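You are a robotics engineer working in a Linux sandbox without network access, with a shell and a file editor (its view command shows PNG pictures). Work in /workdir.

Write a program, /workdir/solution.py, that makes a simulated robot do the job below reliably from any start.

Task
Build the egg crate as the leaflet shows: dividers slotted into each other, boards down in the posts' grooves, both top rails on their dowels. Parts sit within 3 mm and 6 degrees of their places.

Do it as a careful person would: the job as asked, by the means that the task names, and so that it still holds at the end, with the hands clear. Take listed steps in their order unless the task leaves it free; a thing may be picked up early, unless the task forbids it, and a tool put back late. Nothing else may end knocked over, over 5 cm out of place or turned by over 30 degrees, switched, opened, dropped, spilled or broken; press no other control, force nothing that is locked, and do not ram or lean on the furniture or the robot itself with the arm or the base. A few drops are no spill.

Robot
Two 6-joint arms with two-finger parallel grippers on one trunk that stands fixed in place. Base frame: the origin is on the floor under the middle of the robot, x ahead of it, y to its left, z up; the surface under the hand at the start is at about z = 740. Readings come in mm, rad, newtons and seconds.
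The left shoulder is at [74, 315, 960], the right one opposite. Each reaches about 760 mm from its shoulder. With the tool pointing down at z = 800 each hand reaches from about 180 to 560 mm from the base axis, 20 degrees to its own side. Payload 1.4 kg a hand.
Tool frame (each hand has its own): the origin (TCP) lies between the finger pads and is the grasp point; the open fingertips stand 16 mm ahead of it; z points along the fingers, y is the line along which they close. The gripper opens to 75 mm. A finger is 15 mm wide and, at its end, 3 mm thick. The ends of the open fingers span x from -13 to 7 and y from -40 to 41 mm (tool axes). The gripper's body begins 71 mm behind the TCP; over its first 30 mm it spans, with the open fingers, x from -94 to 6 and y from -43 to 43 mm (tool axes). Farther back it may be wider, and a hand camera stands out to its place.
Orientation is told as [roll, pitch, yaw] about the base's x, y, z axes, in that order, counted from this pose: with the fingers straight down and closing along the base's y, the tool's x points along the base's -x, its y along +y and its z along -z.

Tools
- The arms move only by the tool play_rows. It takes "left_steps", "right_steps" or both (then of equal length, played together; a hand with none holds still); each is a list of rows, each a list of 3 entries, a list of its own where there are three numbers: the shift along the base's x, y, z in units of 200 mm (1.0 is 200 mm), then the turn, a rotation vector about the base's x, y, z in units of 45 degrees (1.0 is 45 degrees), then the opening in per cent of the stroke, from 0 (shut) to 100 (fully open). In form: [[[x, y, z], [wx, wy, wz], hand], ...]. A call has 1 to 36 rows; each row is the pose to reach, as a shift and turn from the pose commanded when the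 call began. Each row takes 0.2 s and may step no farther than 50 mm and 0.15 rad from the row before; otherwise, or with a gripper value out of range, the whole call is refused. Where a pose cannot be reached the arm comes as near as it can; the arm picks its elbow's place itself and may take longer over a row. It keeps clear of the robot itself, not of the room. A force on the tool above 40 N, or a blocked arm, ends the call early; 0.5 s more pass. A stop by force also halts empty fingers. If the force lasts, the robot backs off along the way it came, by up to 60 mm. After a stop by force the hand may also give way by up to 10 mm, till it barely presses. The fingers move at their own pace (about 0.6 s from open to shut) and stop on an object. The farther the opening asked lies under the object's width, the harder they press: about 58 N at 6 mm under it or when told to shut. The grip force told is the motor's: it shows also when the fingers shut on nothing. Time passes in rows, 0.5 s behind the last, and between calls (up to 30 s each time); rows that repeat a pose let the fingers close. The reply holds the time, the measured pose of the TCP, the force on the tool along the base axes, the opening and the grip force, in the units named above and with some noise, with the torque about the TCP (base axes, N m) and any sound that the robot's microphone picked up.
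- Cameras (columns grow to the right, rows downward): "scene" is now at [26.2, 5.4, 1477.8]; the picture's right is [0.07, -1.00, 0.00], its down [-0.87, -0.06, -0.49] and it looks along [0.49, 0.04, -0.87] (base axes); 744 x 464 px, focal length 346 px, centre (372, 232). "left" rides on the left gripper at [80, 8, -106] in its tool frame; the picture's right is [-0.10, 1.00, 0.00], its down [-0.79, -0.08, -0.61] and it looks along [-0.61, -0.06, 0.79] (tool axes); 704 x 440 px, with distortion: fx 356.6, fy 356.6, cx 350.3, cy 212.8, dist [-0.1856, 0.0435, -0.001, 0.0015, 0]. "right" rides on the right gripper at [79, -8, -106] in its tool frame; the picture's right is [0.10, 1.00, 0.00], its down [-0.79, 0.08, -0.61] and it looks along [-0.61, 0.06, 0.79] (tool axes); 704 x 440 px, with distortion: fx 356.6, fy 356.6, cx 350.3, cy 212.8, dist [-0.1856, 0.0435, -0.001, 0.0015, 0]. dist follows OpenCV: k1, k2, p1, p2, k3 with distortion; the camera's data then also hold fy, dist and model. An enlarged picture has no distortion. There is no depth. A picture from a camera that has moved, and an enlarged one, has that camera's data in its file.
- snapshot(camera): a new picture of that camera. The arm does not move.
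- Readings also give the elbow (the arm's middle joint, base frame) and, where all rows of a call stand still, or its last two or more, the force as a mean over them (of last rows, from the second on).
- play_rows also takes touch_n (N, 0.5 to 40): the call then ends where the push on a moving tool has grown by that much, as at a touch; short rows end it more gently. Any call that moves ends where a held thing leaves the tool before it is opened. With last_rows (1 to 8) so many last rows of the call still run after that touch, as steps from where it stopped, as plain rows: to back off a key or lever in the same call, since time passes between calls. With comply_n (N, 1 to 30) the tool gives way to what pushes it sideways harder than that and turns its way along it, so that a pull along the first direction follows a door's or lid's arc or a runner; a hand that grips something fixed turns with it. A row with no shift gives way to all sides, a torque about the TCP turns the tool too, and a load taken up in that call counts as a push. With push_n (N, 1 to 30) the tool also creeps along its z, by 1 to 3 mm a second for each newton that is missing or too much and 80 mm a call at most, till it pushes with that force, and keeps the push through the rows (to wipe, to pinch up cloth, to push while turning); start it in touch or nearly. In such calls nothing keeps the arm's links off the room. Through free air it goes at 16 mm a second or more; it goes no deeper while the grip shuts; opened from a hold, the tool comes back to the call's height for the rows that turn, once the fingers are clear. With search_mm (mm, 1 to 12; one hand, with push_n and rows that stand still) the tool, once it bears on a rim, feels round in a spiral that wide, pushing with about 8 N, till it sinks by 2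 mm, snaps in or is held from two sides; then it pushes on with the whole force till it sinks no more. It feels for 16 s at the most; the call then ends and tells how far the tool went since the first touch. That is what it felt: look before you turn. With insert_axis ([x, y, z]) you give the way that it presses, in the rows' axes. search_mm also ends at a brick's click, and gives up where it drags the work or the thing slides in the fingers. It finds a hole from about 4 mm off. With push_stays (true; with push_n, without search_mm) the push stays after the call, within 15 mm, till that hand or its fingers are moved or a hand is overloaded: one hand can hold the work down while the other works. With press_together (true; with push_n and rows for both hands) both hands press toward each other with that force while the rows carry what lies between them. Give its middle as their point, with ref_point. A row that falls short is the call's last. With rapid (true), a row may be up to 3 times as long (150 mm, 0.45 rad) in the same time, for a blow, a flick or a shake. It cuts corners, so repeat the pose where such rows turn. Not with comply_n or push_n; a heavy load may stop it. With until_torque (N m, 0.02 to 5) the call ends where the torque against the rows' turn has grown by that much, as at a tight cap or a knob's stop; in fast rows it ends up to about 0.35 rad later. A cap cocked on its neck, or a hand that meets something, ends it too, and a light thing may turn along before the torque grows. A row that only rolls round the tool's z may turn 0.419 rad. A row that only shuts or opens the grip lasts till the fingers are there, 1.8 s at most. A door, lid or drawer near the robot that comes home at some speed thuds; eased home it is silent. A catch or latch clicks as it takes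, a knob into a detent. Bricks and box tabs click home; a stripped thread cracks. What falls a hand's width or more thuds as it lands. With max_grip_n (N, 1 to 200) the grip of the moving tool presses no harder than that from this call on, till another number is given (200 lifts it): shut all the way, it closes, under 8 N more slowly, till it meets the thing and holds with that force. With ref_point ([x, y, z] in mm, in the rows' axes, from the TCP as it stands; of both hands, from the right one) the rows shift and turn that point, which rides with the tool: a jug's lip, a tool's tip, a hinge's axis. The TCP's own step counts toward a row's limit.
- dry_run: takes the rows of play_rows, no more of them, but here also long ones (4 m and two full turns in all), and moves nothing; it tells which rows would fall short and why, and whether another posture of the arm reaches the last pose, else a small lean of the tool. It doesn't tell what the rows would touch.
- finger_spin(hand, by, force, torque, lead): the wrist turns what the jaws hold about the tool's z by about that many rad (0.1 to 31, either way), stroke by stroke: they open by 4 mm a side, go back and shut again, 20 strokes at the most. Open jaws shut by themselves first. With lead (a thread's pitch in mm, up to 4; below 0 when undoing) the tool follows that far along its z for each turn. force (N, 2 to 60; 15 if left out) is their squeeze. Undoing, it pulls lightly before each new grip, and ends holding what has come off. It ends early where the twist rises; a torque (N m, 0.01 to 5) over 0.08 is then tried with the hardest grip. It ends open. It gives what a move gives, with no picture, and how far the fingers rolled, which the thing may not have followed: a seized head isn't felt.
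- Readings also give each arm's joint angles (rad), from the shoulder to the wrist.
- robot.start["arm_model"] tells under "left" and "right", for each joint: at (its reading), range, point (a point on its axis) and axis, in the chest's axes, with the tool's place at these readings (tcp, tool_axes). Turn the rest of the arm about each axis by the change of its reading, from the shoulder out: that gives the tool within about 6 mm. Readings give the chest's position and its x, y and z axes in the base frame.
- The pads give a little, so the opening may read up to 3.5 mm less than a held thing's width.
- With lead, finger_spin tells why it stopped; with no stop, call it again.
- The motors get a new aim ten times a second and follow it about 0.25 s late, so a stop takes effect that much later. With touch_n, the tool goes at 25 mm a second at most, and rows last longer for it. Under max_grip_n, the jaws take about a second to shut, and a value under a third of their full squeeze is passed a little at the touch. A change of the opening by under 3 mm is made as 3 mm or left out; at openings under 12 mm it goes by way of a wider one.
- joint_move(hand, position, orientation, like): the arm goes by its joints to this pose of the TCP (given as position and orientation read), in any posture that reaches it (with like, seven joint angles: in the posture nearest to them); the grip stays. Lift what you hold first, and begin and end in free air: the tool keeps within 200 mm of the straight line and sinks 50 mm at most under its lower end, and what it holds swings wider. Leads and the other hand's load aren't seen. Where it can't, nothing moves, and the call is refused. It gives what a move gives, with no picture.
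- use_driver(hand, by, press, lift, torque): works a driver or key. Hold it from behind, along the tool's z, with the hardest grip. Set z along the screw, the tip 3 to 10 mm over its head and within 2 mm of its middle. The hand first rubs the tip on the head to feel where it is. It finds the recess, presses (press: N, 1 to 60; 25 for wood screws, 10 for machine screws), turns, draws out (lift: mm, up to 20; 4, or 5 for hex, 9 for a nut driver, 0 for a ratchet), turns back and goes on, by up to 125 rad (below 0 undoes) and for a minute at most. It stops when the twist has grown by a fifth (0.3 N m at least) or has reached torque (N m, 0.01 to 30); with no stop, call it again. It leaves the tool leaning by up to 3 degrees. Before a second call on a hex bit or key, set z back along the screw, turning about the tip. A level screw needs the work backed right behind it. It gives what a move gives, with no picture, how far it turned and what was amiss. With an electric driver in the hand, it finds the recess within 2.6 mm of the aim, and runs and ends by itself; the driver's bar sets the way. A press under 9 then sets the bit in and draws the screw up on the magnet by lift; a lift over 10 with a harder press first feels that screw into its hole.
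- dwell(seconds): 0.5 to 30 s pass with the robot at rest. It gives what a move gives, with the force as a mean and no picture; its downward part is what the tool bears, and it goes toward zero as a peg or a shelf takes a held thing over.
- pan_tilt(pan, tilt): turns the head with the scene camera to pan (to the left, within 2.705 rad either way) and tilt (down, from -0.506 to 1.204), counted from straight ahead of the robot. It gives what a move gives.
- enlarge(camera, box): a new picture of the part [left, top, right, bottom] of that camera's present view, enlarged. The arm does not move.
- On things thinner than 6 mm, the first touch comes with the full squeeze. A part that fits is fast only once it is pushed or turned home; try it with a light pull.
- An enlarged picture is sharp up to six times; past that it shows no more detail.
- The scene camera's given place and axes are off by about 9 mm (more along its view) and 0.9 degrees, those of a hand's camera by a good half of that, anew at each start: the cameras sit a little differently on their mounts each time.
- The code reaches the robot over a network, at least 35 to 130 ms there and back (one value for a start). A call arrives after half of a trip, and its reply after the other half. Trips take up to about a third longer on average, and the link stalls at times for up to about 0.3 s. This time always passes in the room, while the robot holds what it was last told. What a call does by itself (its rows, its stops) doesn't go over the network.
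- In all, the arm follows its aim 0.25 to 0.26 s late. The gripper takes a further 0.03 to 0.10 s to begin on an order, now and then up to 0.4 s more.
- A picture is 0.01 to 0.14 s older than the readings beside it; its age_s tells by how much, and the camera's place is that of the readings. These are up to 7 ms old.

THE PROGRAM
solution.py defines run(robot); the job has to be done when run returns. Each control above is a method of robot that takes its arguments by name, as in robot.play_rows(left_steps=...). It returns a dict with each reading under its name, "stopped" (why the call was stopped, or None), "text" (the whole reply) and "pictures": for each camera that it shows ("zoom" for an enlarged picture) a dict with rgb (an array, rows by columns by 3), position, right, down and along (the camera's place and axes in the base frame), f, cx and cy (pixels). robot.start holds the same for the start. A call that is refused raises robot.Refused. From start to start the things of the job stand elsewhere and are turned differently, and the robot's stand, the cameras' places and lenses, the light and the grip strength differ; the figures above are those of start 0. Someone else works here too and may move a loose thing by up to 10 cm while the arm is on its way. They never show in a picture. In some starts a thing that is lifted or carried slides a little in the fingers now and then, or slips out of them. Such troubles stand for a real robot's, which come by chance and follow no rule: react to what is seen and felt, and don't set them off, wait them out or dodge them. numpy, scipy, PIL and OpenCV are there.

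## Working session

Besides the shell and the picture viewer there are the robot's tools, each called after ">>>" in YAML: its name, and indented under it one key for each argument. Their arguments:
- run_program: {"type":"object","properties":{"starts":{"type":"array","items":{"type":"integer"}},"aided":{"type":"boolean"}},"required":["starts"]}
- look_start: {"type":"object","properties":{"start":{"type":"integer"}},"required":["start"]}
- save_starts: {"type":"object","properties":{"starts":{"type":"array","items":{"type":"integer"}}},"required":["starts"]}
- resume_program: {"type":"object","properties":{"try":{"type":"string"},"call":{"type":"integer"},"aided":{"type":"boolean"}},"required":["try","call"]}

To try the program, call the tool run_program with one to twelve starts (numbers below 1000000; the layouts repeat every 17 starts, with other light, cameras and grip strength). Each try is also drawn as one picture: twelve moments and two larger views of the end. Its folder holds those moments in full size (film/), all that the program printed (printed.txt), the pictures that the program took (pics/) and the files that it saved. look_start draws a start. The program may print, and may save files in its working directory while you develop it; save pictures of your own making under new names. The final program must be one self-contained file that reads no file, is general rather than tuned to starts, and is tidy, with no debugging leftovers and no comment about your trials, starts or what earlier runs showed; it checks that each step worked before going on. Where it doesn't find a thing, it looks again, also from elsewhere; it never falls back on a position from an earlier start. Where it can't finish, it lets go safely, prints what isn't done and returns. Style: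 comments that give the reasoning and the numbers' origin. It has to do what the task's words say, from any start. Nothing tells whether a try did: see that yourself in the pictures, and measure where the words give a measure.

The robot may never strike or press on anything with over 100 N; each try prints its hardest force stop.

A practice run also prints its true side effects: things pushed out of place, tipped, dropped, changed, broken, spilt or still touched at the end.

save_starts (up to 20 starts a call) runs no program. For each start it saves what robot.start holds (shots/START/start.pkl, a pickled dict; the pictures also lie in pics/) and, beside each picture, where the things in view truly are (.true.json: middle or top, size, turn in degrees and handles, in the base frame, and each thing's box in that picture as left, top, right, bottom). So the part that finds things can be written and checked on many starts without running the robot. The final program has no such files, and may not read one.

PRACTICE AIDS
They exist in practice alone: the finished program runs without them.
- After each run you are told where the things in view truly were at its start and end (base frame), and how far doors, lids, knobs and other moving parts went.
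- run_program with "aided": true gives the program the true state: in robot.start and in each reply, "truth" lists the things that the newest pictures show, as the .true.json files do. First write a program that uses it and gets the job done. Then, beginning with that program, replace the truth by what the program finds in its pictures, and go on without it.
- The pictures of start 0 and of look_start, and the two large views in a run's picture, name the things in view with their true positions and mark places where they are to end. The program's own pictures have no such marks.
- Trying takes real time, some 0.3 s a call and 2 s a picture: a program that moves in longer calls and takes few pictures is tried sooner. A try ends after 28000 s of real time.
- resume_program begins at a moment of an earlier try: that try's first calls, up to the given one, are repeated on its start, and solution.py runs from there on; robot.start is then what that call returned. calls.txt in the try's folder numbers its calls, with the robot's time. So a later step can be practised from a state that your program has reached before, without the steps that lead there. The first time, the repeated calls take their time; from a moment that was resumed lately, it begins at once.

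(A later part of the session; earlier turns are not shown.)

```bash
cd /workdir && cat src/70_job*
```

```text
# ----------------------------------------------------------------------------
# The job
# ----------------------------------------------------------------------------
# How far a part may sit off its place within its play: mm along, degrees about its axes.
PLAYS = {LONG: ((1.5, 0.3, 0.1), (0.7, 0.1, 0.2)), CROSS: ((0.7, 0.7, 0.15), (1, 0.15, 0.8)),
         POST: ((0.3, 0.3, 0.15), (0.6, 0.6, 2)), SIDE: ((0.5, 0.4, 0.15), (0.6, 0.1, 0.2)),
         END: ((0.5, 0.4, 0.15), (0.6, 0.1, 0.2)), RAIL: ((0.5, 0.5, 0.15), (0.5, 0.15, 0.3))}
HOVER = 3.5  # above a rim while lining up: the pulses scatter by about 1.5 mm in height


def gauge(frame, points, shift, turn_deg, drift=np.zeros(3)):
    """For Arm.settle: the errors of points and of the turn of a frame on the tool, in its axes and in tolerances.

    drift is the way that the points will go per mm of height, which is then no error."""
    R = frame[:3, :3]
    ways = (np.eye(3) - np.outer(drift * (1, 1, 0), EZ)) @ R.T / np.array(shift)[:, None]
    rows = [np.c_[ways, np.cross(point, ways)] for point in apply(frame, points)]
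    return np.vstack(rows + [np.c_[np.zeros((3, 3)), R.T / np.array(turn_deg)[:, None] / DEG]])


class Job(Planner):
    def __init__(self, robot):
        super().__init__(robot)
        self.ready, self.work_place, self.slid = False, None, []
        self.moves_left = 45  # 15 parts, and two more goes at each

    # -- getting about
    def travel(self, arm, goal):
        if not arm.in_step:
            arm.synchronise()
        try:
            legs = self.route(arm, drawn_in(goal))
        except Halt:
            if self.parked(arm.partner):
                raise
            self.park(arm.partner)
            legs = self.route(arm, drawn_in(goal))
        for leg in legs:
            if not arm.follow(leg):
                raise Halt(f"the {arm.name} arm met something on its way")

    def rest_angles(self, arm):
        """Out to the side, where the arm hides nothing from the head; a part is kept over the table."""
        x, y = (420, 440) if arm.held else (230, 520)
        return arm.solve(tool_pose((x, y * arm.side, 950), 50 * DEG * arm.side, 0))

    def parked(self, arm):
        return np.abs(arm.q - self.rest_angles(arm)).max() < 6 * DEG

    def park(self, arm):
        if not self.parked(arm):
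            self.travel(arm, self.rest_angles(arm))

    def watch(self, arm):
        goal = self.lookout(arm)
        if np.abs(arm.q - goal).max() > 6 * DEG:
            self.travel(arm, goal)
            self.look([self.view(arm), self.view(None, corners(self.floor))], self.floor)

    def prepare(self):
        for arm in self.arms:
            arm.synchronise()
            arm.follow([self.rest_angles(arm)])
        self.find_kit()
        for arm in self.arms:
            # Three unlike poses, high enough for the first 30 mm of error, bring that down to a few.
            for x, y, z, heading, tilt in ((280, 220, 960, -20, 0), (380, 400, 950, -75, 5), (370, 130, 930, 20, 12)):
                self.travel(arm, arm.solve(tool_pose((x, y * arm.side, z), heading * arm.side * DEG, tilt * DEG)))
                view = self.view(arm)
                if z == 960:
                    self.find_fingers(arm, [self.wide[arm.name], view])
                self.look([view])
            self.park(arm)
        self.ready = True

    def study(self, arm, thing, *more, aside=False):
        """Looks at a thing from a hand and, enlarged, from the head and perhaps from the other hand."""
        points = np.vstack([corners(t, 20) for t in (thing, thing.parent or thing, *more) if t.shape])
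        views = [self.view(arm), self.view(None, points)]
        if aside:
            views.append(self.view(arm.partner, points))
        self.look(views, thing, *more)
        return views

    # -- taking hold and letting go
    def grip(self, arm, thing, grasp, standoff=22):
        measure = gauge(np.eye(4), [(0, 0, TIP / 2)], (2, 0.8, 1.2), (1.2, 2, 1))

        def target(back):
            return thing.world @ grasp.take @ pose(-EZ * back)

        arm.open_to(grasp.opening)
        self.travel(arm, arm.solve(target(grasp.depth + standoff)))
        self.study(arm, thing)
        for back in [grasp.depth + short for short in (22, 5) if short < standoff] + [0]:
            arm.glide(target(back))
            arm.settle(target(back), measure / 2, 4)
            self.study(arm, thing)
        if arm.settle(target(0), measure, 6) > 3:
            self.study(arm, thing)
            if arm.settle(target(0), measure, 8) > 4:
                raise Halt(f"the fingers did not get round the {thing.name}")
        arm.open_to(0)
        # The pads give by up to 3.5 mm.
        if not max(grasp.width - 4.5, 1.2) < arm.width < grasp.width + 3:
            raise Halt(f"the fingers closed to {arm.width:.1f} mm on the {thing.name}")

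    def seize(self, arm, part, grasp):
        """The pads square a gripped part up; within their plane it stays as it was, and may slide later."""
        offset = twist_between(np.eye(4), inv(arm.hand.world) @ part.world @ grasp.take)
        part.parent, part.place, part.restless, arm.held = arm.hand, None, True, part
        part.local = nudge(np.eye(4), offset * (1, 0, 1, 0, 1, 0)) @ inv(grasp.hold)
        rocking = 0.4 if grasp.width < 30 else 2  # a board that is held by its edges can rock
        part.doubt = doubt((2, 0.5, 2), (rocking, 2, 0.4), grasp.hold)
        part.wander = doubt((2, 0.05, 2), (rocking / 8, 2, 0.05), grasp.hold)

    def holding(self, arm):
        """The grasp that an arm has by now on its part."""
        hold = inv(arm.held.local)
        return Grasps(hold, hold, *np.array([arm.width, min(round(arm.width) + 1 + 2 * MARGIN, STROKE), 20, 0]))

    def pick(self, move):
        arm, part = move.arm, move.part
        racks = [part.parent] if part.parent else []
        self.grip(arm, part, move.grasp)
        self.seize(arm, part, move.grasp)
        if self.entered(part) is None:
            self.lift(arm, 24)
        views = self.study(arm, part, *racks)
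        if part.fallen:
            self.turn_to_fit(part, views)

    def let_go(self, arm):
        arm.play([arm.q] * 2)
        arm.held = None
        arm.open_to(arm.width + 1 + 2 * MARGIN)

    def withdraw(self, arm, way=42):
        arm.follow(drawn_in(arm.line(arm.hand.world, arm.hand.world @ pose(-EZ * way))), 60)

    def put_down(self, arm, spot):
        """Lays the held part on the table."""
        part = arm.held
        self.travel(arm, arm.solve(shifted(spot, EZ * 16) @ inv(part.local)))
        self.study(arm, part)
        self.lower(arm, part, shifted(spot, -EZ))
        arm.play([arm.q] * 2)
        part.rest_on_table()
        self.let_go(arm)
        self.withdraw(arm)
        self.study(arm, part)

    def set_aside(self, arm):
        self.put_down(arm, self.lay_aside(arm.held, [(0, Move(arm, arm.held, self.holding(arm)))]).place)

    def clear_away(self, part, swept=()):
        move = self.lay_aside(part, self.pickings(part), swept)
        self.park(move.arm.partner)
        self.pick(move)
        self.put_down(move.arm, move.place)

    def hand_over(self, move):
        taker, giver, part = move.arm, move.arm.partner, move.part
        self.park(taker)
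        self.travel(giver, giver.solve(move.place @ inv(part.local)))
        self.study(giver, part)
        self.grip(taker, part, move.grasp, HANDOVER_WAY - move.grasp.depth)
        giver.held = None
        self.seize(taker, part, move.grasp)
        self.let_go(giver)
        self.withdraw(giver, HANDOVER_WAY)
        views = self.study(taker, part, aside=True)
        if part.fallen:
            self.turn_to_fit(part, views)

    # -- sliding the floor or a stand
    def drag(self, arm, thing, path):
        """Draws the gripped thing along a path, about 25 mm at a time, and looks where it has got to."""
        hold, lag = inv(thing.world) @ arm.hand.world, np.zeros(6)
        rim = apply(inv(thing.world), corners(thing))
        for i, goal in enumerate(path):
            if i + 1 < len(path) and np.abs(apply(goal, rim) - corners(thing)).max() < 20:
                continue
            aims = arm.line(arm.hand.world, goal @ hold)
            # About 3 N overcome the table's friction; a light lift keeps the hand from adding to it.
            pull = 3 * unit((goal @ hold - arm.hand.world)[:3, 3] * (1, 1, 0)) + EZ
            if not arm.follow(aims, 50, arm.pressing(pull, arm.hand.world[:3, 3]) + lag):
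                raise Halt(f"the {thing.name} sticks")
            lag = np.clip(lag + 0.5 * (aims[-1] - arm.q), -3 * DEG, 3 * DEG)
            T = arm.hand.world @ inv(hold)
            thing.local, thing.doubt = flat(*T[:2, 3], thing.local[2, 3], yaw_of(T)), sliding(4, 3)
            self.study(arm, thing)
            if np.abs(apply(goal, rim) - corners(thing)).max() > 30:
                raise Halt(f"the {thing.name} does not follow")

    def slide(self, thing, path):
        for part in self.in_the_way(thing, path):
            self.clear_away(part, [Frame(T, t.shape) for t in self.family(thing)
                                   for T in path[::2] @ inv(thing.world) @ t.world])
        while len(path) > 1:
            arm, grasp, count = self.handle(thing, path)
            if count < 2:
                raise Halt(f"the {thing.name} cannot be slid any farther")
            self.park(arm.partner)
            self.grip(arm, thing, grasp)
            self.drag(arm, thing, path[1:count])
            self.let_go(arm)
            self.withdraw(arm)
            self.study(arm, thing)
            path = path[count - 1:]

    # -- putting a part in
    def opening(self, kind, place, gate):
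        """A gate over a place, in the room, shifted and turned with the parts that form its rim."""
        mates = [t for t in self.things if t.kind is MATES[kind] and t.place is not None]
        offsets = np.zeros((2, 3))
        for i, end in enumerate((-SPAN[kind], SPAN[kind]) if mates and gate.height else ()):
            point = apply(place, (end, 0, min(gate.height, SLOT_DEPTH) if kind is CROSS else gate.height))
            mate = min(mates, key=lambda t: np.linalg.norm(t.place[:2, 3] - point[:2]))
            offsets[i] = (apply(mate.local @ inv(mate.place), point) - point) @ place[:3, :3]
        yaw = (offsets[1, 1] - offsets[0, 1]) / (2 * SPAN[kind])
        return self.floor.world @ place @ flat(offsets[gate.ends, 0].mean(), offsets[:, 1].mean(), 0, yaw) @ gate.pose

    def heights(self, part, goal):
        """How far the two guided points of a part are above where a pose has them."""
        ends = np.outer((-1, 1), EX * SPAN[part.kind])
        return (apply(part.world, ends) - apply(goal, ends))[:, 2]

    def passed(self, part, place, gate, depth, tries=0):
        """Whether the part is so far past a rim, or stands on the floor, where a divider has to be in its place too."""
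        goal = self.opening(part.kind, place, gate)
        heights = self.heights(part, goal)[gate.ends]
        if gate.height:
            return heights.max() < -depth
        off = twist_between(goal, part.world)
        stray = {LONG: abs(off[0]) / 2, CROSS: abs(off[1]) + abs(off[5]) * CLIP_Y}.get(part.kind, 0)
        # What a stiff hold keeps from the last millimetres drops home when it is let go.
        extra = (0, 0.2, 0.6, 2.5, 2.5)[tries]
        return heights.mean() < 1.2 + extra and heights.max() < 2 + extra and stray < 0.9 + 0.2 * tries

    def hover(self, arm, part, goal, gate):
        """The tool's pose just above a gate from which the shoulder's pitch alone takes the part through it.

        Joints break free at different moments, so a straight start strays by more than the chamfers take.
        Also gives the measure for settling there, and the part's rise per radian of that pitch."""
        q = arm.solve(shifted(goal, -EZ * 0.7) @ inv(part.local))
        swing = point_slopes(arm.links(q), goal[:3, 3])[0, :, 1]
        ends = np.outer((-1, 1), EX * SPAN[part.kind]) - EZ * TENON * (part.kind is POST)
        measure = gauge(part.local, ends, (*gate.slack, 1.3), (1.2, 1.5, 1.2), goal[:3, :3].T @ swing / swing[2])
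        return arm.links(q + np.eye(6)[1] * (HOVER + 0.7) / swing[2])[-1], measure, swing[2]

    def lower(self, arm, part, goal, force=4.0):
        """Takes the held part down to a pose in short steps, pushing where its guides hold it back."""
        for _ in range(8):
            start = self.heights(part, goal).mean()
            if start < 2:
                break
            step = shifted(goal, EZ * max(start - 16, 0) * (start > 20))
            arm.glide(step @ inv(part.local), 40)
            if self.heights(part, step).mean() > 3:
                arm.glide(step @ inv(part.local), 40, push=arm.pressing(-EZ * force, part.world[:3, 3]))
                arm.play([arm.q])
            if start - self.heights(part, goal).mean() < 1:
                break

    def press(self, arm, part, force):
        arm.play([arm.q + arm.pressing(-EZ * force, part.world[:3, 3])] * 2 + [arm.q])

    def swing(self, arm, part, goal, rise, depth):
        """Pitches the shoulder till the part is so far past a gate."""
        for _ in range(3):
            left = self.heights(part, goal).mean() + depth
            if left > 1:
                arm.pulse(-np.eye(6)[1] * left / rise)

    def thread(self, arm, part, place, way):
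        """Looks, and deals with the first gate that the part has not passed. Tells whether it got through all."""
        tries, stage, patience, strained = [0] * len(way), 0, 0, 0
        while max(tries) < 4 and strained < 2:
            self.study(arm, part, self.floor, aside=True)
            while stage and not self.passed(part, place, way[stage - 1], 0.3):
                stage -= 1
            while self.passed(part, place, way[stage], 2, tries[stage]):
                stage += 1
                if stage == len(way):
                    return True
            gate = way[stage]
            goal = self.opening(part.kind, place, gate)
            off = twist_between(goal, part.world)
            if (stage or off[2] < 0) and (np.abs(off[:2]).max() > 9 or np.abs(off[3:]).max() > 13 * DEG):
                return False
            if gate.slack is None:
                # Its guides take it home.
                self.lower(arm, part, goal, 3 + 2 * tries[stage])
                self.press(arm, part, 7 + 2 * tries[stage])
                tries[stage] += 1
                continue
            if not patience:
                # After two misses the pictures are not trusted to the half millimetre.
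                dither = pose(self.rng.normal(size=3) * (0.8, 0.8, 0) * (tries[stage] > 1))
            above, measure, rise = self.hover(arm, part, goal @ dither, gate)
            miss = twist_between(above, arm.hand.world)
            if np.abs(measure @ miss).max() > 1.15 + 0.2 * patience:
                if np.linalg.norm(miss[:3]) > 5:
                    self.lower(arm, part, shifted(above @ part.local, EZ * 4))
                    arm.glide(shifted(above, EZ * 1.5), 40)
                patience += 1
                strained += arm.settle(above, measure) > 3 or patience > 5
                continue
            self.swing(arm, part, goal, rise, 3 if gate.height else 0.5)
            if gate.height or tries[stage]:
                self.lower(arm, part, shifted(goal, -EZ * (4.5 if gate.height else 2)), 3 + tries[stage])
            tries[stage], patience, strained = tries[stage] + 1, 0, 0
        return False

    def lift(self, arm, height):
        """Straight up, in short steps: long ones stray enough to take the neighbours along."""
        start = arm.hand.world
        for z in np.linspace(0, height, int(height / 13) + 2)[1:]:
            arm.follow(drawn_in(arm.line(arm.hand.world, shifted(start, EZ * z))), 40)

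    def insert(self, arm, part, place):
        """Up to three goes from above; a part that others rest on is only pushed down, never drawn out."""
        kind, way = part.kind, self.way_in(part.kind)
        buried = any(t.place is not None and LEAFLET.index(t.kind) > LEAFLET.index(kind) for t in self.things)
        for _ in range(3):
            start = shifted(self.opening(kind, place, way[0]), EZ * 18)
            if self.entered(part) is None:
                self.travel(arm, arm.solve(start @ inv(part.local)))
            if self.thread(arm, part, place, way) or buried and self.entered(part) is not None:
                return
            self.lift(arm, max(-self.heights(part, start).min() - 6, 5))
            self.study(arm, part, self.floor, aside=True)
        raise Halt(f"the {part.name} does not go in")

    def seat(self, part):
        """Counts a part as built in if it sits well inside the task's 3 mm and 6 degrees of a place."""
        place, tied = self.entered(part), len(self.vacant(CROSS)) < len(CROSS.places)
        if place is not None:
            goal = self.floor.world @ place
            off = twist_between(goal, part.world)
            # Until a cross divider ties them, the long ones tip over in their clips at a breath.
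            off[3] *= tied or part.kind is not LONG
            if np.linalg.norm(off[:3]) < 2.5 and np.linalg.norm(off[3:]) < 4.5 * DEG and self.heights(part, goal).max() < 3:
                part.attach(self.floor)
                part.place, part.fallen, tied = place, False, tied or part.kind is CROSS
        for placed in (t for t in self.things if t.place is not None):
            placed.restless = placed.kind is LONG and not tied
            tipping = doubt(0, (5 * placed.restless, 0, 0), pose(EZ * 3.5))
            placed.doubt = placed.wander = doubt(*PLAYS[placed.kind]) + tipping

    def release(self, arm, part):
        """Lets go of a part in its place, and sees whether it stays."""
        arm.play([arm.q] * 2)
        part.attach(self.floor)
        part.doubt = part.wander = doubt(0.8, (5 if part.kind is LONG else 1, 0.7, 0.7))
        self.let_go(arm)
        self.study(arm, part, self.floor, aside=True)
        self.withdraw(arm)
        views = self.study(arm, part, self.floor, aside=True)
        if part.fallen and part.kind is POST:
            self.turn_to_fit(part, views, upright=True)
        self.seat(part)

    def deliver(self, arm, planned=None):
        """Builds in the held part, or passes it to the other hand if it cannot be built in as it is held."""
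        part, place = arm.held, self.entered(arm.held)
        if place is None:
            grasp = self.holding(arm)
            places, costs = self.deliveries(arm, part, grasp[None], lenient=True)
            costs = costs[:, 0] + oddness(part.kind, grasp.hold) - [3 * np.array_equal(p, planned) for p in places]
            if costs.min() > HANDOVER_COST:
                cost, move = self.handover(arm, part, grasp)
                if cost < min(costs.min(), NEVER):
                    return self.hand_over(move)
            if costs.min() > 40:
                return self.set_aside(arm)
            place = places[costs.argmin()]
        self.watch(arm.partner)
        self.insert(arm, part, place)
        self.release(arm, part)

    # -- the whole
    def advance(self, kind):
        """Does the next thing that is needed to build in a part of this kind."""
        for arm in self.arms:
            if arm.held:
                return self.deliver(arm) if arm.held.kind is kind else self.set_aside(arm)
        for part in self.family(self.floor)[1:]:
            if part.kind is not kind and part.place is None and self.entered(part) is None:
                return self.clear_away(part)
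        parts = [t for t in self.loose(kind) if t.fallen or t.parent is self.floor][:1] or self.loose(kind)
        move, stand = self.next_move(parts), parts[0].parent
        if move is None and stand and stand.kind in RACKS[:2] and all(stand is not s for s, _ in self.slid):
            self.slid.append((stand, self.stand_slide(stand)))
            return self.slide(*self.slid[-1])
        move = move or self.fetch(parts[0])
        if move is None:
            raise Halt(f"no {kind.name} is in reach")
        self.watch(move.arm.partner)
        self.pick(move)
        self.deliver(move.arm, move.place)

    def slide_back(self):
        stand, path = self.slid[-1]
        away = np.linalg.norm((path - stand.world)[:, :2, 3], axis=1)
        # If someone else has moved it since, it stays where they put it.
        if away.min() < 30:
            self.slide(stand, path[:away.argmin() + 1][::-1])
        self.slid.pop()

    def inspect(self):
        """With the hands clear, measures every part afresh from three sides."""
        for arm in self.arms:
            self.watch(arm)
        parts = self.family(self.floor)[1:]
        for part in parts:
            part.doubt = part.wander = doubt(0.7, 0.8)
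        self.look([self.view(arm, corners(self.floor, 40)) for arm in (None, *self.arms)], self.floor)
        for part in parts:
            count, share = support(self.marks, part)
            part.place = None
            if count > 30 and share < 0.3:
                self.lose(part)
            else:
                self.seat(part)

    def undone(self):
        return [kind for kind in LEAFLET if self.vacant(kind)]

    def build(self):
        while self.moves_left:
            self.moves_left -= 1
            while self.missing:
                self.find_fallen(self.missing[0])
            if self.work_place is None or np.abs(corners(self.floor) - self.work_place).max() > 40:
                self.slide(self.floor, self.floor_slide())
                self.work_place = corners(self.floor)
            if self.undone():
                self.advance(self.undone()[0])
            elif self.slid:
                self.slide_back()
            else:
                self.inspect()
                if not self.undone():
                    return

    # -- after trouble
    def get_clear(self):
        """Brings both hands out of the work; only a part that is truly held stays in the fingers."""
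        reply = self.robot.dwell(seconds=1.0)
        for arm in self.arms:
            arm.read(reply)
            if arm.has_lost():
                self.lose(arm.held)
                arm.held = None
        for arm in sorted(self.arms, key=lambda a: a.held is not None):
            if not arm.in_step:
                arm.synchronise()
            if arm.held is None and arm.grip == 0:
                self.let_go(arm)
            if arm.held is None and self.gaps(arm, arm.q[None])[0] < 20:
                self.withdraw(arm)
            elif arm.held and self.entered(arm.held) is not None:
                self.lift(arm, ENTRY[arm.held.kind] + 5)
        for arm in sorted(self.arms, key=lambda a: a.held is not None):
            self.park(arm)

    def recover(self, trouble):
        self.get_clear()
        for arm in self.arms:
            if arm.held:
                arm.held.doubt = arm.held.doubt + 20 * arm.held.wander
                self.study(arm, arm.held)
        self.take_stock(getattr(trouble, "thing", None))

    def find_fallen(self, part):
        """Looks for a missing part from the head, and then with a hand from one side after another."""
        kind, last, chart = part.kind, part.world, height_chart(self.things)
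        for arm in self.arms:
            self.park(arm)
        clues = [self.clues(self.view(), kind)]
        for reach in (80, 80, 160, 300):
            part.local, _ = locate(kind, clues, chart, last, reach, self.rng)
            spot = (part.world @ kind.middle)[:3, 3]
            views = [self.view(None, spot + box_points(np.full(3, -110), np.full(3, 110), 1e3) * (1, 1, 0.3))]
            arm, goal = self.overlook(spot, [c.view.camera.world[:3, 2] for c in clues])
            arm.open_to(STROKE)
            self.travel(arm, goal)
            views.append(self.view(arm))
            with suppress(Changed):
                self.look(views[::-1])
            views[1].camera = Frame(arm.camera.world)
            clues += [self.clues(view, kind) for view in views]
            part.local, score = locate(kind, clues[1:], chart, last, reach, self.rng)
            self.turn_to_fit(part, views)
            marks, _ = fit(views, [part], self.things + [part, self.trunk], {part: doubt(2, 2, kind.middle)}, (2, 1))
            count, share = support(marks)
            if score > 0.5 and count > 40 and share > 0.5:
                self.adopt(part)
                return self.seat(part)
            self.park(arm)
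        raise Halt(f"the {part.name} could not be found")

    def finish(self):
        """Lets go of whatever is still held, takes the hands away and tells what is left."""
        for step in (self.get_clear, *[lambda a=arm: self.set_aside(a) for arm in self.arms if arm.held], self.get_clear):
            with suppress(Halt, ValueError, self.robot.Refused):
                step()
        left = [f"{len(self.vacant(kind))} {kind.name}" for kind in self.undone()]
        print("Not built in: " + ", ".join(left) if left else "The crate is built.")


def run(robot):
    job, trouble = Job(robot), None
    for _ in range(14):
        try:
            if not job.ready:
                job.prepare()
            elif trouble:
                job.recover(trouble)
            job.build()
            break
        except (Halt, ValueError, robot.Refused) as why:
            print("Trouble:", why)
            trouble = why
    job.finish()
```

```bash
cd /workdir && cat src/50_bench* src/20_parts*
```

```text
# ----------------------------------------------------------------------------
# What is where: the arms, the cameras and the things, kept up to date from pictures
# ----------------------------------------------------------------------------
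class Changed(Halt):
    """The pictures don't show a thing where it was."""

    def __init__(self, thing=None):
        super().__init__(f"the {thing.name} is not where it was" if thing else "things have moved")
        self.thing = thing


def corners(thing, margin=0.0):
    boxes = thing.shape.boxes
    return apply(thing.world, box_points(boxes[:, 0].min(0) - margin, boxes[:, 1].max(0) + margin, 1e3))


def outline_balls(thing, step=10):
    """Points on the edges of a thing's box, in its own axes, as balls of no size."""
    boxes = thing.shape.boxes
    return np.pad(box_points(boxes[:, 0].min(0), boxes[:, 1].max(0), step), ((0, 0), (0, 1)))


class Bench:
    def __init__(self, robot):
        self.robot, self.rng = robot, np.random.default_rng(0)
        self.left, self.right = self.arms = Arm(robot, "left"), Arm(robot, "right")
        self.left.partner, self.right.partner = self.right, self.left
        self.things, self.missing, self.marks = [], [], []
        self.floor = self.head = self.open_table = None
        self.wide = {arm.name: View(robot.start["pictures"][arm.name], arm.camera) for arm in self.arms}
        # The plate that carries the arms may overhang the table.
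        self.trunk = Frame(np.eye(4), Shape().solid((-300, -520, 800), (175, 520, 865)))

    def family(self, thing):
        return [t for t in self.things if t.rides_on(thing)]

    def strangers(self, *frames):
        return [t for t in self.things if not any(t.rides_on(frame) for frame in frames)]

    # -- pictures
    def view(self, arm=None, points=None):
        """A picture from a hand or the head, enlarged on the points if there are any, the arms masked."""
        name, camera = (arm.name, arm.camera) if arm else ("scene", self.head)
        if points is None:
            picture = self.robot.snapshot(camera=name)["pictures"][name]
        else:
            size, uv = self.wide[name].size, self.wide[name].project(points)
            half = np.clip((np.ptp(uv, axis=0) / size).max(), 1 / 6, 0.98) * size / 2
            centre = np.clip((uv.min(0) + uv.max(0)) / 2, half + 1, size - half - 1)
            box = np.r_[centre - half, centre + half].round(1).tolist()
            picture = self.robot.enlarge(camera=name, box=box)["pictures"]["zoom"]
        view = View(picture, camera)
        self.mask(view)
        return view

    def close_up(self, thing):
        return self.view(None, np.vstack([corners(t, 15) for t in self.family(thing)]))

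    def mask(self, view):
        view.cover(np.zeros_like(view.blind))
        for arm in self.arms:
            frames, own = arm.links(arm.q), view.camera is arm.camera
            lumps = [apply(frames[6], finger_corners(arm.width, side, rows))
                     for side in (-1, 1) for rows in ([0, 1], [1, 2], [2, 3, 4, 5])]
            lumps += [apply(frames[link], points) for link, points in (COVERS[:1] if own else COVERS)]
            margin = 1.2 if own else 2 + np.sqrt(np.trace(arm.hand_doubt()[:3, :3]))
            for lump in lumps:
                local = apply(inv(view.camera.world), lump)
                local = local[local[:, 2] > 20]
                if len(local) > 2:
                    hull = cv2.convexHull(view.pixels(local).round().astype(np.int32))
                    cv2.fillConvexPoly(view.blind, hull, 1)
                    cv2.polylines(view.blind, [hull], True, 1, int(2 * margin * view.f[0] / local[:, 2].mean()) + 1)

    def look(self, views, *wanted):
        """Fits the hands and the things to the views. The wanted things have to show, each near where it was."""
        shown = [t for t in self.things if any(view.faces(corners(t, 20)) for view in views)]
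        screens = shown + [self.trunk]
        arms = [arm for arm in self.arms if arm.held or any(view.camera is arm.camera for view in views)]
        free = {arm.hand: arm.hand_doubt() for arm in arms}
        for thing in shown:
            if thing in wanted or thing.parent is self.floor and self.floor in wanted:
                free[thing] = thing.doubt + thing.wander
            elif thing.parent is None:
                free[thing] = thing.doubt + thing.wander / (1 if any(t.rides_on(thing) for t in wanted) else 25)
        before = {frame: frame.local for frame in free}
        means = {frame: local if getattr(frame, "place", None) is None else frame.place for frame, local in before.items()}
        widened = dict.fromkeys(free, 1)
        standing = [t for t in shown if not any(t.rides_on(arm.hand) for arm in arms)]
        for arm in arms:
            hunt([view for view in views if view.camera is arm.camera], standing, screens, arm.hand, free[arm.hand],
                 self.rng)
        self.marks, doubts = fit(views, shown, screens, free, (3, 1.5, 1), means)
        # What fits badly or is restless is sought farther afield, and stays there if it fits better.
        for widen in (1, 12):
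            found = False
            for frame in sorted(free, key=lambda f: f.parent is not None):
                count, share = support(self.marks, frame)
                watched = frame in wanted or frame not in shown
                if count > 15 and (share < (0.72 if widen == 1 else 0.6 if watched else 0.45)
                                   or widen == 1 and frame in shown and frame.restless):
                    loose = (free[frame] + (doubt(2, 0.5) if frame not in shown else frame.wander)) * widen
                    if self.seek(views, shown, screens, frame, loose):
                        found, widened[frame] = True, 4 * widen
                        means[frame] = frame.local
            if found:
                self.marks, doubts = fit(views, shown, screens, {f: C * widened[f] for f, C in free.items()},
                                         (2, 1), means)
        missing = [t for t in wanted if not self.shows(t)]
        if missing or any(len(m.uv) > 60 and support([m])[1] < 0.35 for m in self.marks if m.view is views[0]):
            for frame in free:
                frame.local = before[frame]
            raise Changed(*missing[:1])
        for arm in arms:
            arm.learn(doubts[arm.hand], widened[arm.hand])
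        for thing in shown:
            if thing in free and thing.place is None:
                thing.doubt = doubts[thing]

    def seek(self, views, shown, screens, frame, loose):
        """Tries a frame all over its covariance; tells whether it has found a clearly better pose."""
        start = frame.local
        own = [view for view in views if view.camera.rides_on(frame)]
        bodies = [t for t in shown if t.rides_on(frame) != bool(own)]
        views = own or views
        old = merit(fit(views, bodies, screens, {frame: loose}, (1,))[0], frame)
        frame.local = start
        hunt(views, bodies, screens, frame, loose, self.rng, tries=800)
        marks, _ = fit(views, bodies, screens, {frame: loose}, (2, 1))
        if merit(marks, frame) > old + 3 + 0.03 * support(marks, frame)[0]:
            return True
        frame.local = start
        return False

    def shows(self, thing):
        count, share = support(self.marks, thing)
        return count >= 15 and share > 0.45

    # -- the first look round
    def find_kit(self):
        """Finds the floor, the racks with their parts and the rails, and the head camera's true place."""
        for pan, tilt in ((0, 0.98), (0.12, 0.9), (-0.12, 1.06)):
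            self.robot.pan_tilt(pan=pan, tilt=tilt)
            self.robot.dwell(seconds=0.5)
            picture = self.robot.snapshot(camera="scene")["pictures"]["scene"]
            self.head, self.things = Frame(given_pose(picture)), []
            wide = self.wide["scene"] = View(picture, self.head)
            self.mask(wide)
            survey, found = Survey(wide), []
            for kind in [FLOOR, *RACKS, RAIL, RAIL]:
                thing = Thing(kind, flat(0, 0, FLOOR_TOP if kind is FLOOR else TABLE))
                family = [thing] + [Thing(stocked, local, thing) for stocked, local in kind.stock]
                for part in family[1:]:
                    # A post has little play in its block; a board can slide and lean in its ribs.
                    part.doubt = doubt((0.5, 0.5, 0.1), (0.5, 0.5, 2)) if part.kind is POST else doubt(
                        (2, 0.4, 0.1), (2, 0.1, 0.3))
                    part.wander = part.doubt / 2
                found.append(search(survey, thing, family, self.things, self.rng))
                self.things += family
            if all(found):
                break
        else:
            raise Halt("the kit could not be found")
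        self.floor = self.things[0]
        tops = [t for t in self.things if t.parent is None]
        views = [self.close_up(top) for top in tops[:4]]
        # The known sizes and the level table give the camera's height and lean.
        free = {self.head: doubt(10, 1), **{t: sliding(30, 5) for t in tops}}
        fit([wide], self.things, self.things, free, (2, 1))
        fit([wide] + views, self.things, self.things, free, (4, 2, 1))
        for post in (t for t in self.things if t.kind is POST):
            self.turn_to_fit(post, views, upright=True)
        self.marks, _ = fit([wide] + views, self.things, self.things, free, (1.5, 1))
        self.open_table = Survey(wide).open_table(self.things)

    def turn_to_fit(self, part, views, upright=False):
        """Colour doesn't tell which way grooves and slots face; the edges do. What has neither is taken as upright."""
        options, start = [], part.local
        for turn in part.kind.alike():
            part.local = start @ turn
            marks = [Marks(view, [part], self.things, pitch=3) for view in views]
            marks = [m for m in marks if len(m.uv)]
            for m in marks:
                m.search(3)
            count, share = support(marks)
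            worth = count * (share - 0.55) + 3 * np.allclose(turn, np.eye(4))
            options.append((worth + 1e4 * part.world[2, 2] * (upright or part.kind in (SIDE, END, RAIL)), part.local))
        part.local = max(options, key=lambda option: option[0])[1]
        # Its covariances count in its own axes.
        carry = carrying(inv(part.local) @ start)
        part.doubt, part.wander = carry @ part.doubt @ carry.T, carry @ part.wander @ carry.T

    def find_fingers(self, arm, views):
        """The camera sits some millimetres off its given place on the hand; the fingers' outline tells where."""
        fingers = Frame(np.eye(4), fingers_shape(arm.width), arm.hand)
        loose, given = doubt((4, 4, 7), 0.1), arm.camera.local
        for view in views:
            view.cover(np.zeros_like(view.blind))
        hunt(views, [fingers], [], arm.camera, loose, self.rng)
        marks, _ = fit(views, [fingers], [], {arm.camera: loose}, (3, 1.5, 1), {arm.camera: given})
        for view in views:
            self.mask(view)
        return support(marks)[1]

    # -- looking round again
    def lose(self, part):
        part.attach(None)
        part.place = None
        self.things.remove(part)
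        self.missing.append(part)

    def confirm(self, thing):
        with suppress(Changed):
            self.look([self.close_up(thing)], thing)
            return True
        return False

    def take_stock(self, suspect):
        """Finds again what has been moved on the table. Parts that don't show, and a suspect one, go missing."""
        survey = Survey(self.view())
        for top in [t for t in self.things if t.parent is None]:
            family, before = self.family(top), top.local
            if not self.confirm(top):
                top.doubt = sliding(3, 1.5, before)
                if not (search(survey, top, family, self.strangers(top), self.rng) and self.confirm(top)):
                    top.local = before
                    if top.kind in LEAFLET:
                        self.lose(top)
                    continue
                suspect = None if suspect in family else suspect
            for part in (t for t in family if t.kind in LEAFLET):
                count, share = support(self.marks, part)
                if part is suspect or count > 30 and share < 0.3:
                    self.lose(part)

    def clues(self, view, kind):
        return Clues(view, kind, self.things, [self.trunk], self.open_table)

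    def adopt(self, part):
        """Takes a fallen part, as found, back among the things; it rides on what it lies on."""
        self.missing.remove(part)
        self.things.append(part)
        part.fallen, part.restless = True, False
        part.doubt, part.wander = doubt(2, 2, part.kind.middle), doubt(0.7, 0.7, part.kind.middle)
        middle = part.world @ part.kind.middle
        heights = apply(middle, box_points(-part.kind.size / 2, part.kind.size / 2, 1e3))[:, 2] - TABLE
        if np.sort(heights)[3] < 3.5:
            part.rest_on_table()
        elif heights.min() > 4:
            for top in (t for t in self.things if t.kind not in LEAFLET):
                if (np.abs(apply(inv(top.world), middle[:3, 3])) < top.shape.boxes[0, 1])[:2].all():
                    part.attach(top)
# ----------------------------------------------------------------------------
# The kit. All sizes were measured in enlarged pictures; the order and the places are the leaflet's.
# Boards, dividers and rails have their origin in the middle of the lower edge, x along, z up.
# ----------------------------------------------------------------------------
TABLE = 740.0
FLOOR_TOP = TABLE + 18
POST_X, POST_Y, POST_HEIGHT, TENON, DOWEL = 105.0, 79.0, 70.0, 14.0, 13.0
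CLIP_X, CLIP_Y, CLIP_HEIGHT = 78.0, 26.0, 10.0
SLOT_X, SLOT_DEPTH, DIVIDER_HEIGHT, BOARD_HEIGHT = 52.0, 26.0, 50.0, 68.0
SIGNS = [(1, 1), (-1, 1), (-1, -1), (1, -1)]


def floor_shape():
    """Origin in the middle of the top face; four sockets and four pairs of chamfered clips."""
    shape = Shape().block((-125, -99, -18), (125, 99, 0), rims=(1,))
    cheek = np.array([(2.4, 0), (7, 0), (7, CLIP_HEIGHT), (3.9, CLIP_HEIGHT), (2.4, 7)])
    for a, b in SIGNS:
        shape.prism(square(a * POST_X, b * POST_Y, 7.4), 2, -15, 0, hole=True, rims=(1,), sides=False)
        x, y = a * CLIP_X, b * CLIP_Y
        for c in (-1, 1):
            shape.prism(cheek * (c, 1) + (y, 0), 0, x - 12, x + 12)
            shape.solid((x - 12, y + c * 2.4, 0), (x + 12, y + c * 7, 7))
            shape.solid((x - 12, y + c * 3.9, 0), (x + 12, y + c * 7, CLIP_HEIGHT))
    return shape


def divider_shape(half, slots, open_up):
    """The slots are 4.8 wide, with mouths chamfered by 1.5 over 3.5."""
    def level(below_mouth):
        return DIVIDER_HEIGHT - below_mouth if open_up else below_mouth

    notch = [(-3.9, 0), (-2.4, 3.5), (-2.4, SLOT_DEPTH), (2.4, SLOT_DEPTH), (2.4, 3.5), (3.9, 0)]
    outline = [(half, DIVIDER_HEIGHT), (-half, DIVIDER_HEIGHT), (-half, 0)]
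    outline += [(x + dx, depth) for x in slots for dx, depth in notch] + [(half, 0)]
    shape = Shape().prism([(x, level(depth)) for x, depth in outline], 1, -2, 2)
    shape.solid((-half, -2, level(DIVIDER_HEIGHT)), (half, 2, level(SLOT_DEPTH)))
    teeth = [-half] + [x + dx for x in slots for dx in (-2.4, 2.4)] + [half]
    for a, b in zip(teeth[::2], teeth[1::2]):
        shape.solid((a, -2, 0), (b, 2, DIVIDER_HEIGHT))
    return shape


def post_shape():
    """Origin in the middle of the shoulder; the grooves, 6 deep, are in the +x and +y faces."""
    def section(g):
        return [(-12, -12), (12, -12), (12, -g), (6, -g), (6, g), (12, g),
                (12, 12), (g, 12), (g, 6), (-g, 6), (-g, 12), (-12, 12)]

    top = POST_HEIGHT
    shape = Shape().prism(section(3.4), 2, 0, top - 3, rims=(0,))
    shape.prism(section(4.6), 2, 0, top, rims=(1,), sides=False)
    for lo, hi in [((-12, -12), (6, 6)), ((-12, -12), (12, -3.4)), ((-12, -12), (-3.4, 12)), ((3.4, 3.4), (12, 12))]:
        shape.solid((*lo, 0), (*hi, top))
    shape.prism(circle(0, 0, 4.5, 24), 2, top, top + DOWEL - 1.4, smooth=True, rims=())
    shape.prism(circle(0, 0, 3.1), 2, top, top + DOWEL, rims=(1,), sides=False)
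    shape.solid((-3.6, -3.6, top), (3.6, 3.6, top + DOWEL - 1))
    shape.prism(square(0, 0, 7), 2, 3 - TENON, 0, rims=())
    return shape.solid((-7, -7, -TENON), (7, 7, 0))


def rail_shape():
    shape = Shape().block((-94, -12, 0), (94, 12, 14))
    for y in (-POST_Y, POST_Y):
        shape.prism(circle(y, 0, 4.9), 2, 0, 14, hole=True, sides=False)
    return shape


SQUARE_TURNS = Rotation.create_group("O").as_matrix().round()  # the 24 ways in which a box can lie


class Kind:
    """A kind of part: its shape, its colour, its main box and its places on the floor."""

    def __init__(self, name, shape, colour, length, thickness, height, places):
        self.name, self.shape, self.colour, self.places = name, shape, colour, places
        self.size, self.stock = np.array([length, thickness, height], float), []
        self.middle = pose(EZ * height / 2)

    def alike(self):
        """The poses in which the main box fills the same room."""
        return [self.middle @ pose(R=R) @ inv(self.middle) for R in SQUARE_TURNS
                if np.allclose(np.abs(R) @ self.size, self.size)]


def board_shape(length):
    return Shape().block((-length / 2, -3, 0), (length / 2, 3, BOARD_HEIGHT))


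QUARTER = np.pi / 2
FLOOR = Kind("floor", floor_shape(), "pale", 250, 198, 0, [])
LONG = Kind("long divider", divider_shape(100, (-SLOT_X, 0, SLOT_X), True), "wood", 200, 4, DIVIDER_HEIGHT,
            [flat(0, y, 0) for y in (-CLIP_Y, CLIP_Y)])
CROSS = Kind("cross divider", divider_shape(74, (-CLIP_Y, CLIP_Y), False), "wood", 148, 4, DIVIDER_HEIGHT,
             [flat(x, 0, 0, QUARTER) for x in (0, -SLOT_X, SLOT_X)])
# Each post turns its grooves towards its two neighbours.
POST = Kind("post", post_shape(), "brown", 24, 24, POST_HEIGHT,
            [flat(a * POST_X, b * POST_Y, 0, (i + 2) * QUARTER) for i, (a, b) in enumerate(SIGNS)])
SIDE = Kind("side board", board_shape(197), "red", 197, 6, BOARD_HEIGHT, [flat(0, y, 0) for y in (-POST_Y, POST_Y)])
END = Kind("end board", board_shape(145), "red", 145, 6, BOARD_HEIGHT,
           [flat(x, 0, 0, QUARTER) for x in (-POST_X, POST_X)])
RAIL = Kind("top rail", rail_shape(), "orange", 188, 24, 14,
            [flat(x, 0, POST_HEIGHT, QUARTER) for x in (-POST_X, POST_X)])
LEAFLET = [LONG, CROSS, POST, SIDE, END, RAIL]


class Thing(Frame):
    """A part or a rack. A part rides on its rack, on the hand that holds it or on the floor."""

    def __init__(self, kind, local, parent=None):
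        super().__init__(local, kind.shape, parent, kind.name)
        self.kind, self.place = kind, None
        self.restless = False  # whether it may jump by more than a fit can follow
        self.fallen = False
        self.doubt = self.wander = sliding(1.5, 0.5)  # now, and what comes on top by the next look

    def lying(self):
        """The pose on a level at height 0 in which it lies on the side that now faces down most."""
        R = SQUARE_TURNS[(SQUARE_TURNS[:, 2] @ self.world[2, :3]).argmax()]
        return pose(EZ * (np.abs(R[2]) @ self.kind.size) / 2, R) @ inv(self.kind.middle)

    def rest_on_table(self):
        lie = self.lying()
        level = self.world @ inv(lie)
        self.parent, self.local, self.restless = None, flat(*level[:2, 3], TABLE, yaw_of(level)) @ lie, False
        self.doubt, self.wander = sliding(4, 3, lie), sliding(1.5, 0.5, lie)


class Rack:
    """A kind of rack: its shape and what stands in it, as (kind, pose in the rack)."""

    def __init__(self, name, shape, stock):
        self.name, self.shape, self.stock, self.colour = name, shape, stock, None


def stand(name, kinds):
    """A plate of 8 with a pair of ribs every 38, which leaves a board 0.7 of play a side."""
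    half = 19 * len(kinds)
    shape, stock = Shape().block((-60, -half, 0), (60, half, 8), rims=(1,)), []
    for i, kind in enumerate(kinds):
        y, gap = 38 * i + 19 - half, kind.size[1] / 2 + 0.7
        for side in (-1, 1):
            near, far = sorted((y + side * gap, y + side * (gap + 8)))
            shape.block((-50, near, 8), (50, far, 22), rims=(1,))
        stock.append((kind, flat(0, y, 8)))
    return Rack(name, shape, stock)


RACKS = [stand("short stand", [LONG, LONG, SIDE, SIDE]),
         stand("long stand", [CROSS, CROSS, CROSS, END, END]),
         Rack("post block", Shape().block((-115, -28, 0), (115, 28, 16), rims=(1,)),
              [(POST, flat(58 * i - 87, 0, 16, -QUARTER * (1 + i % 2))) for i in range(4)])]
```

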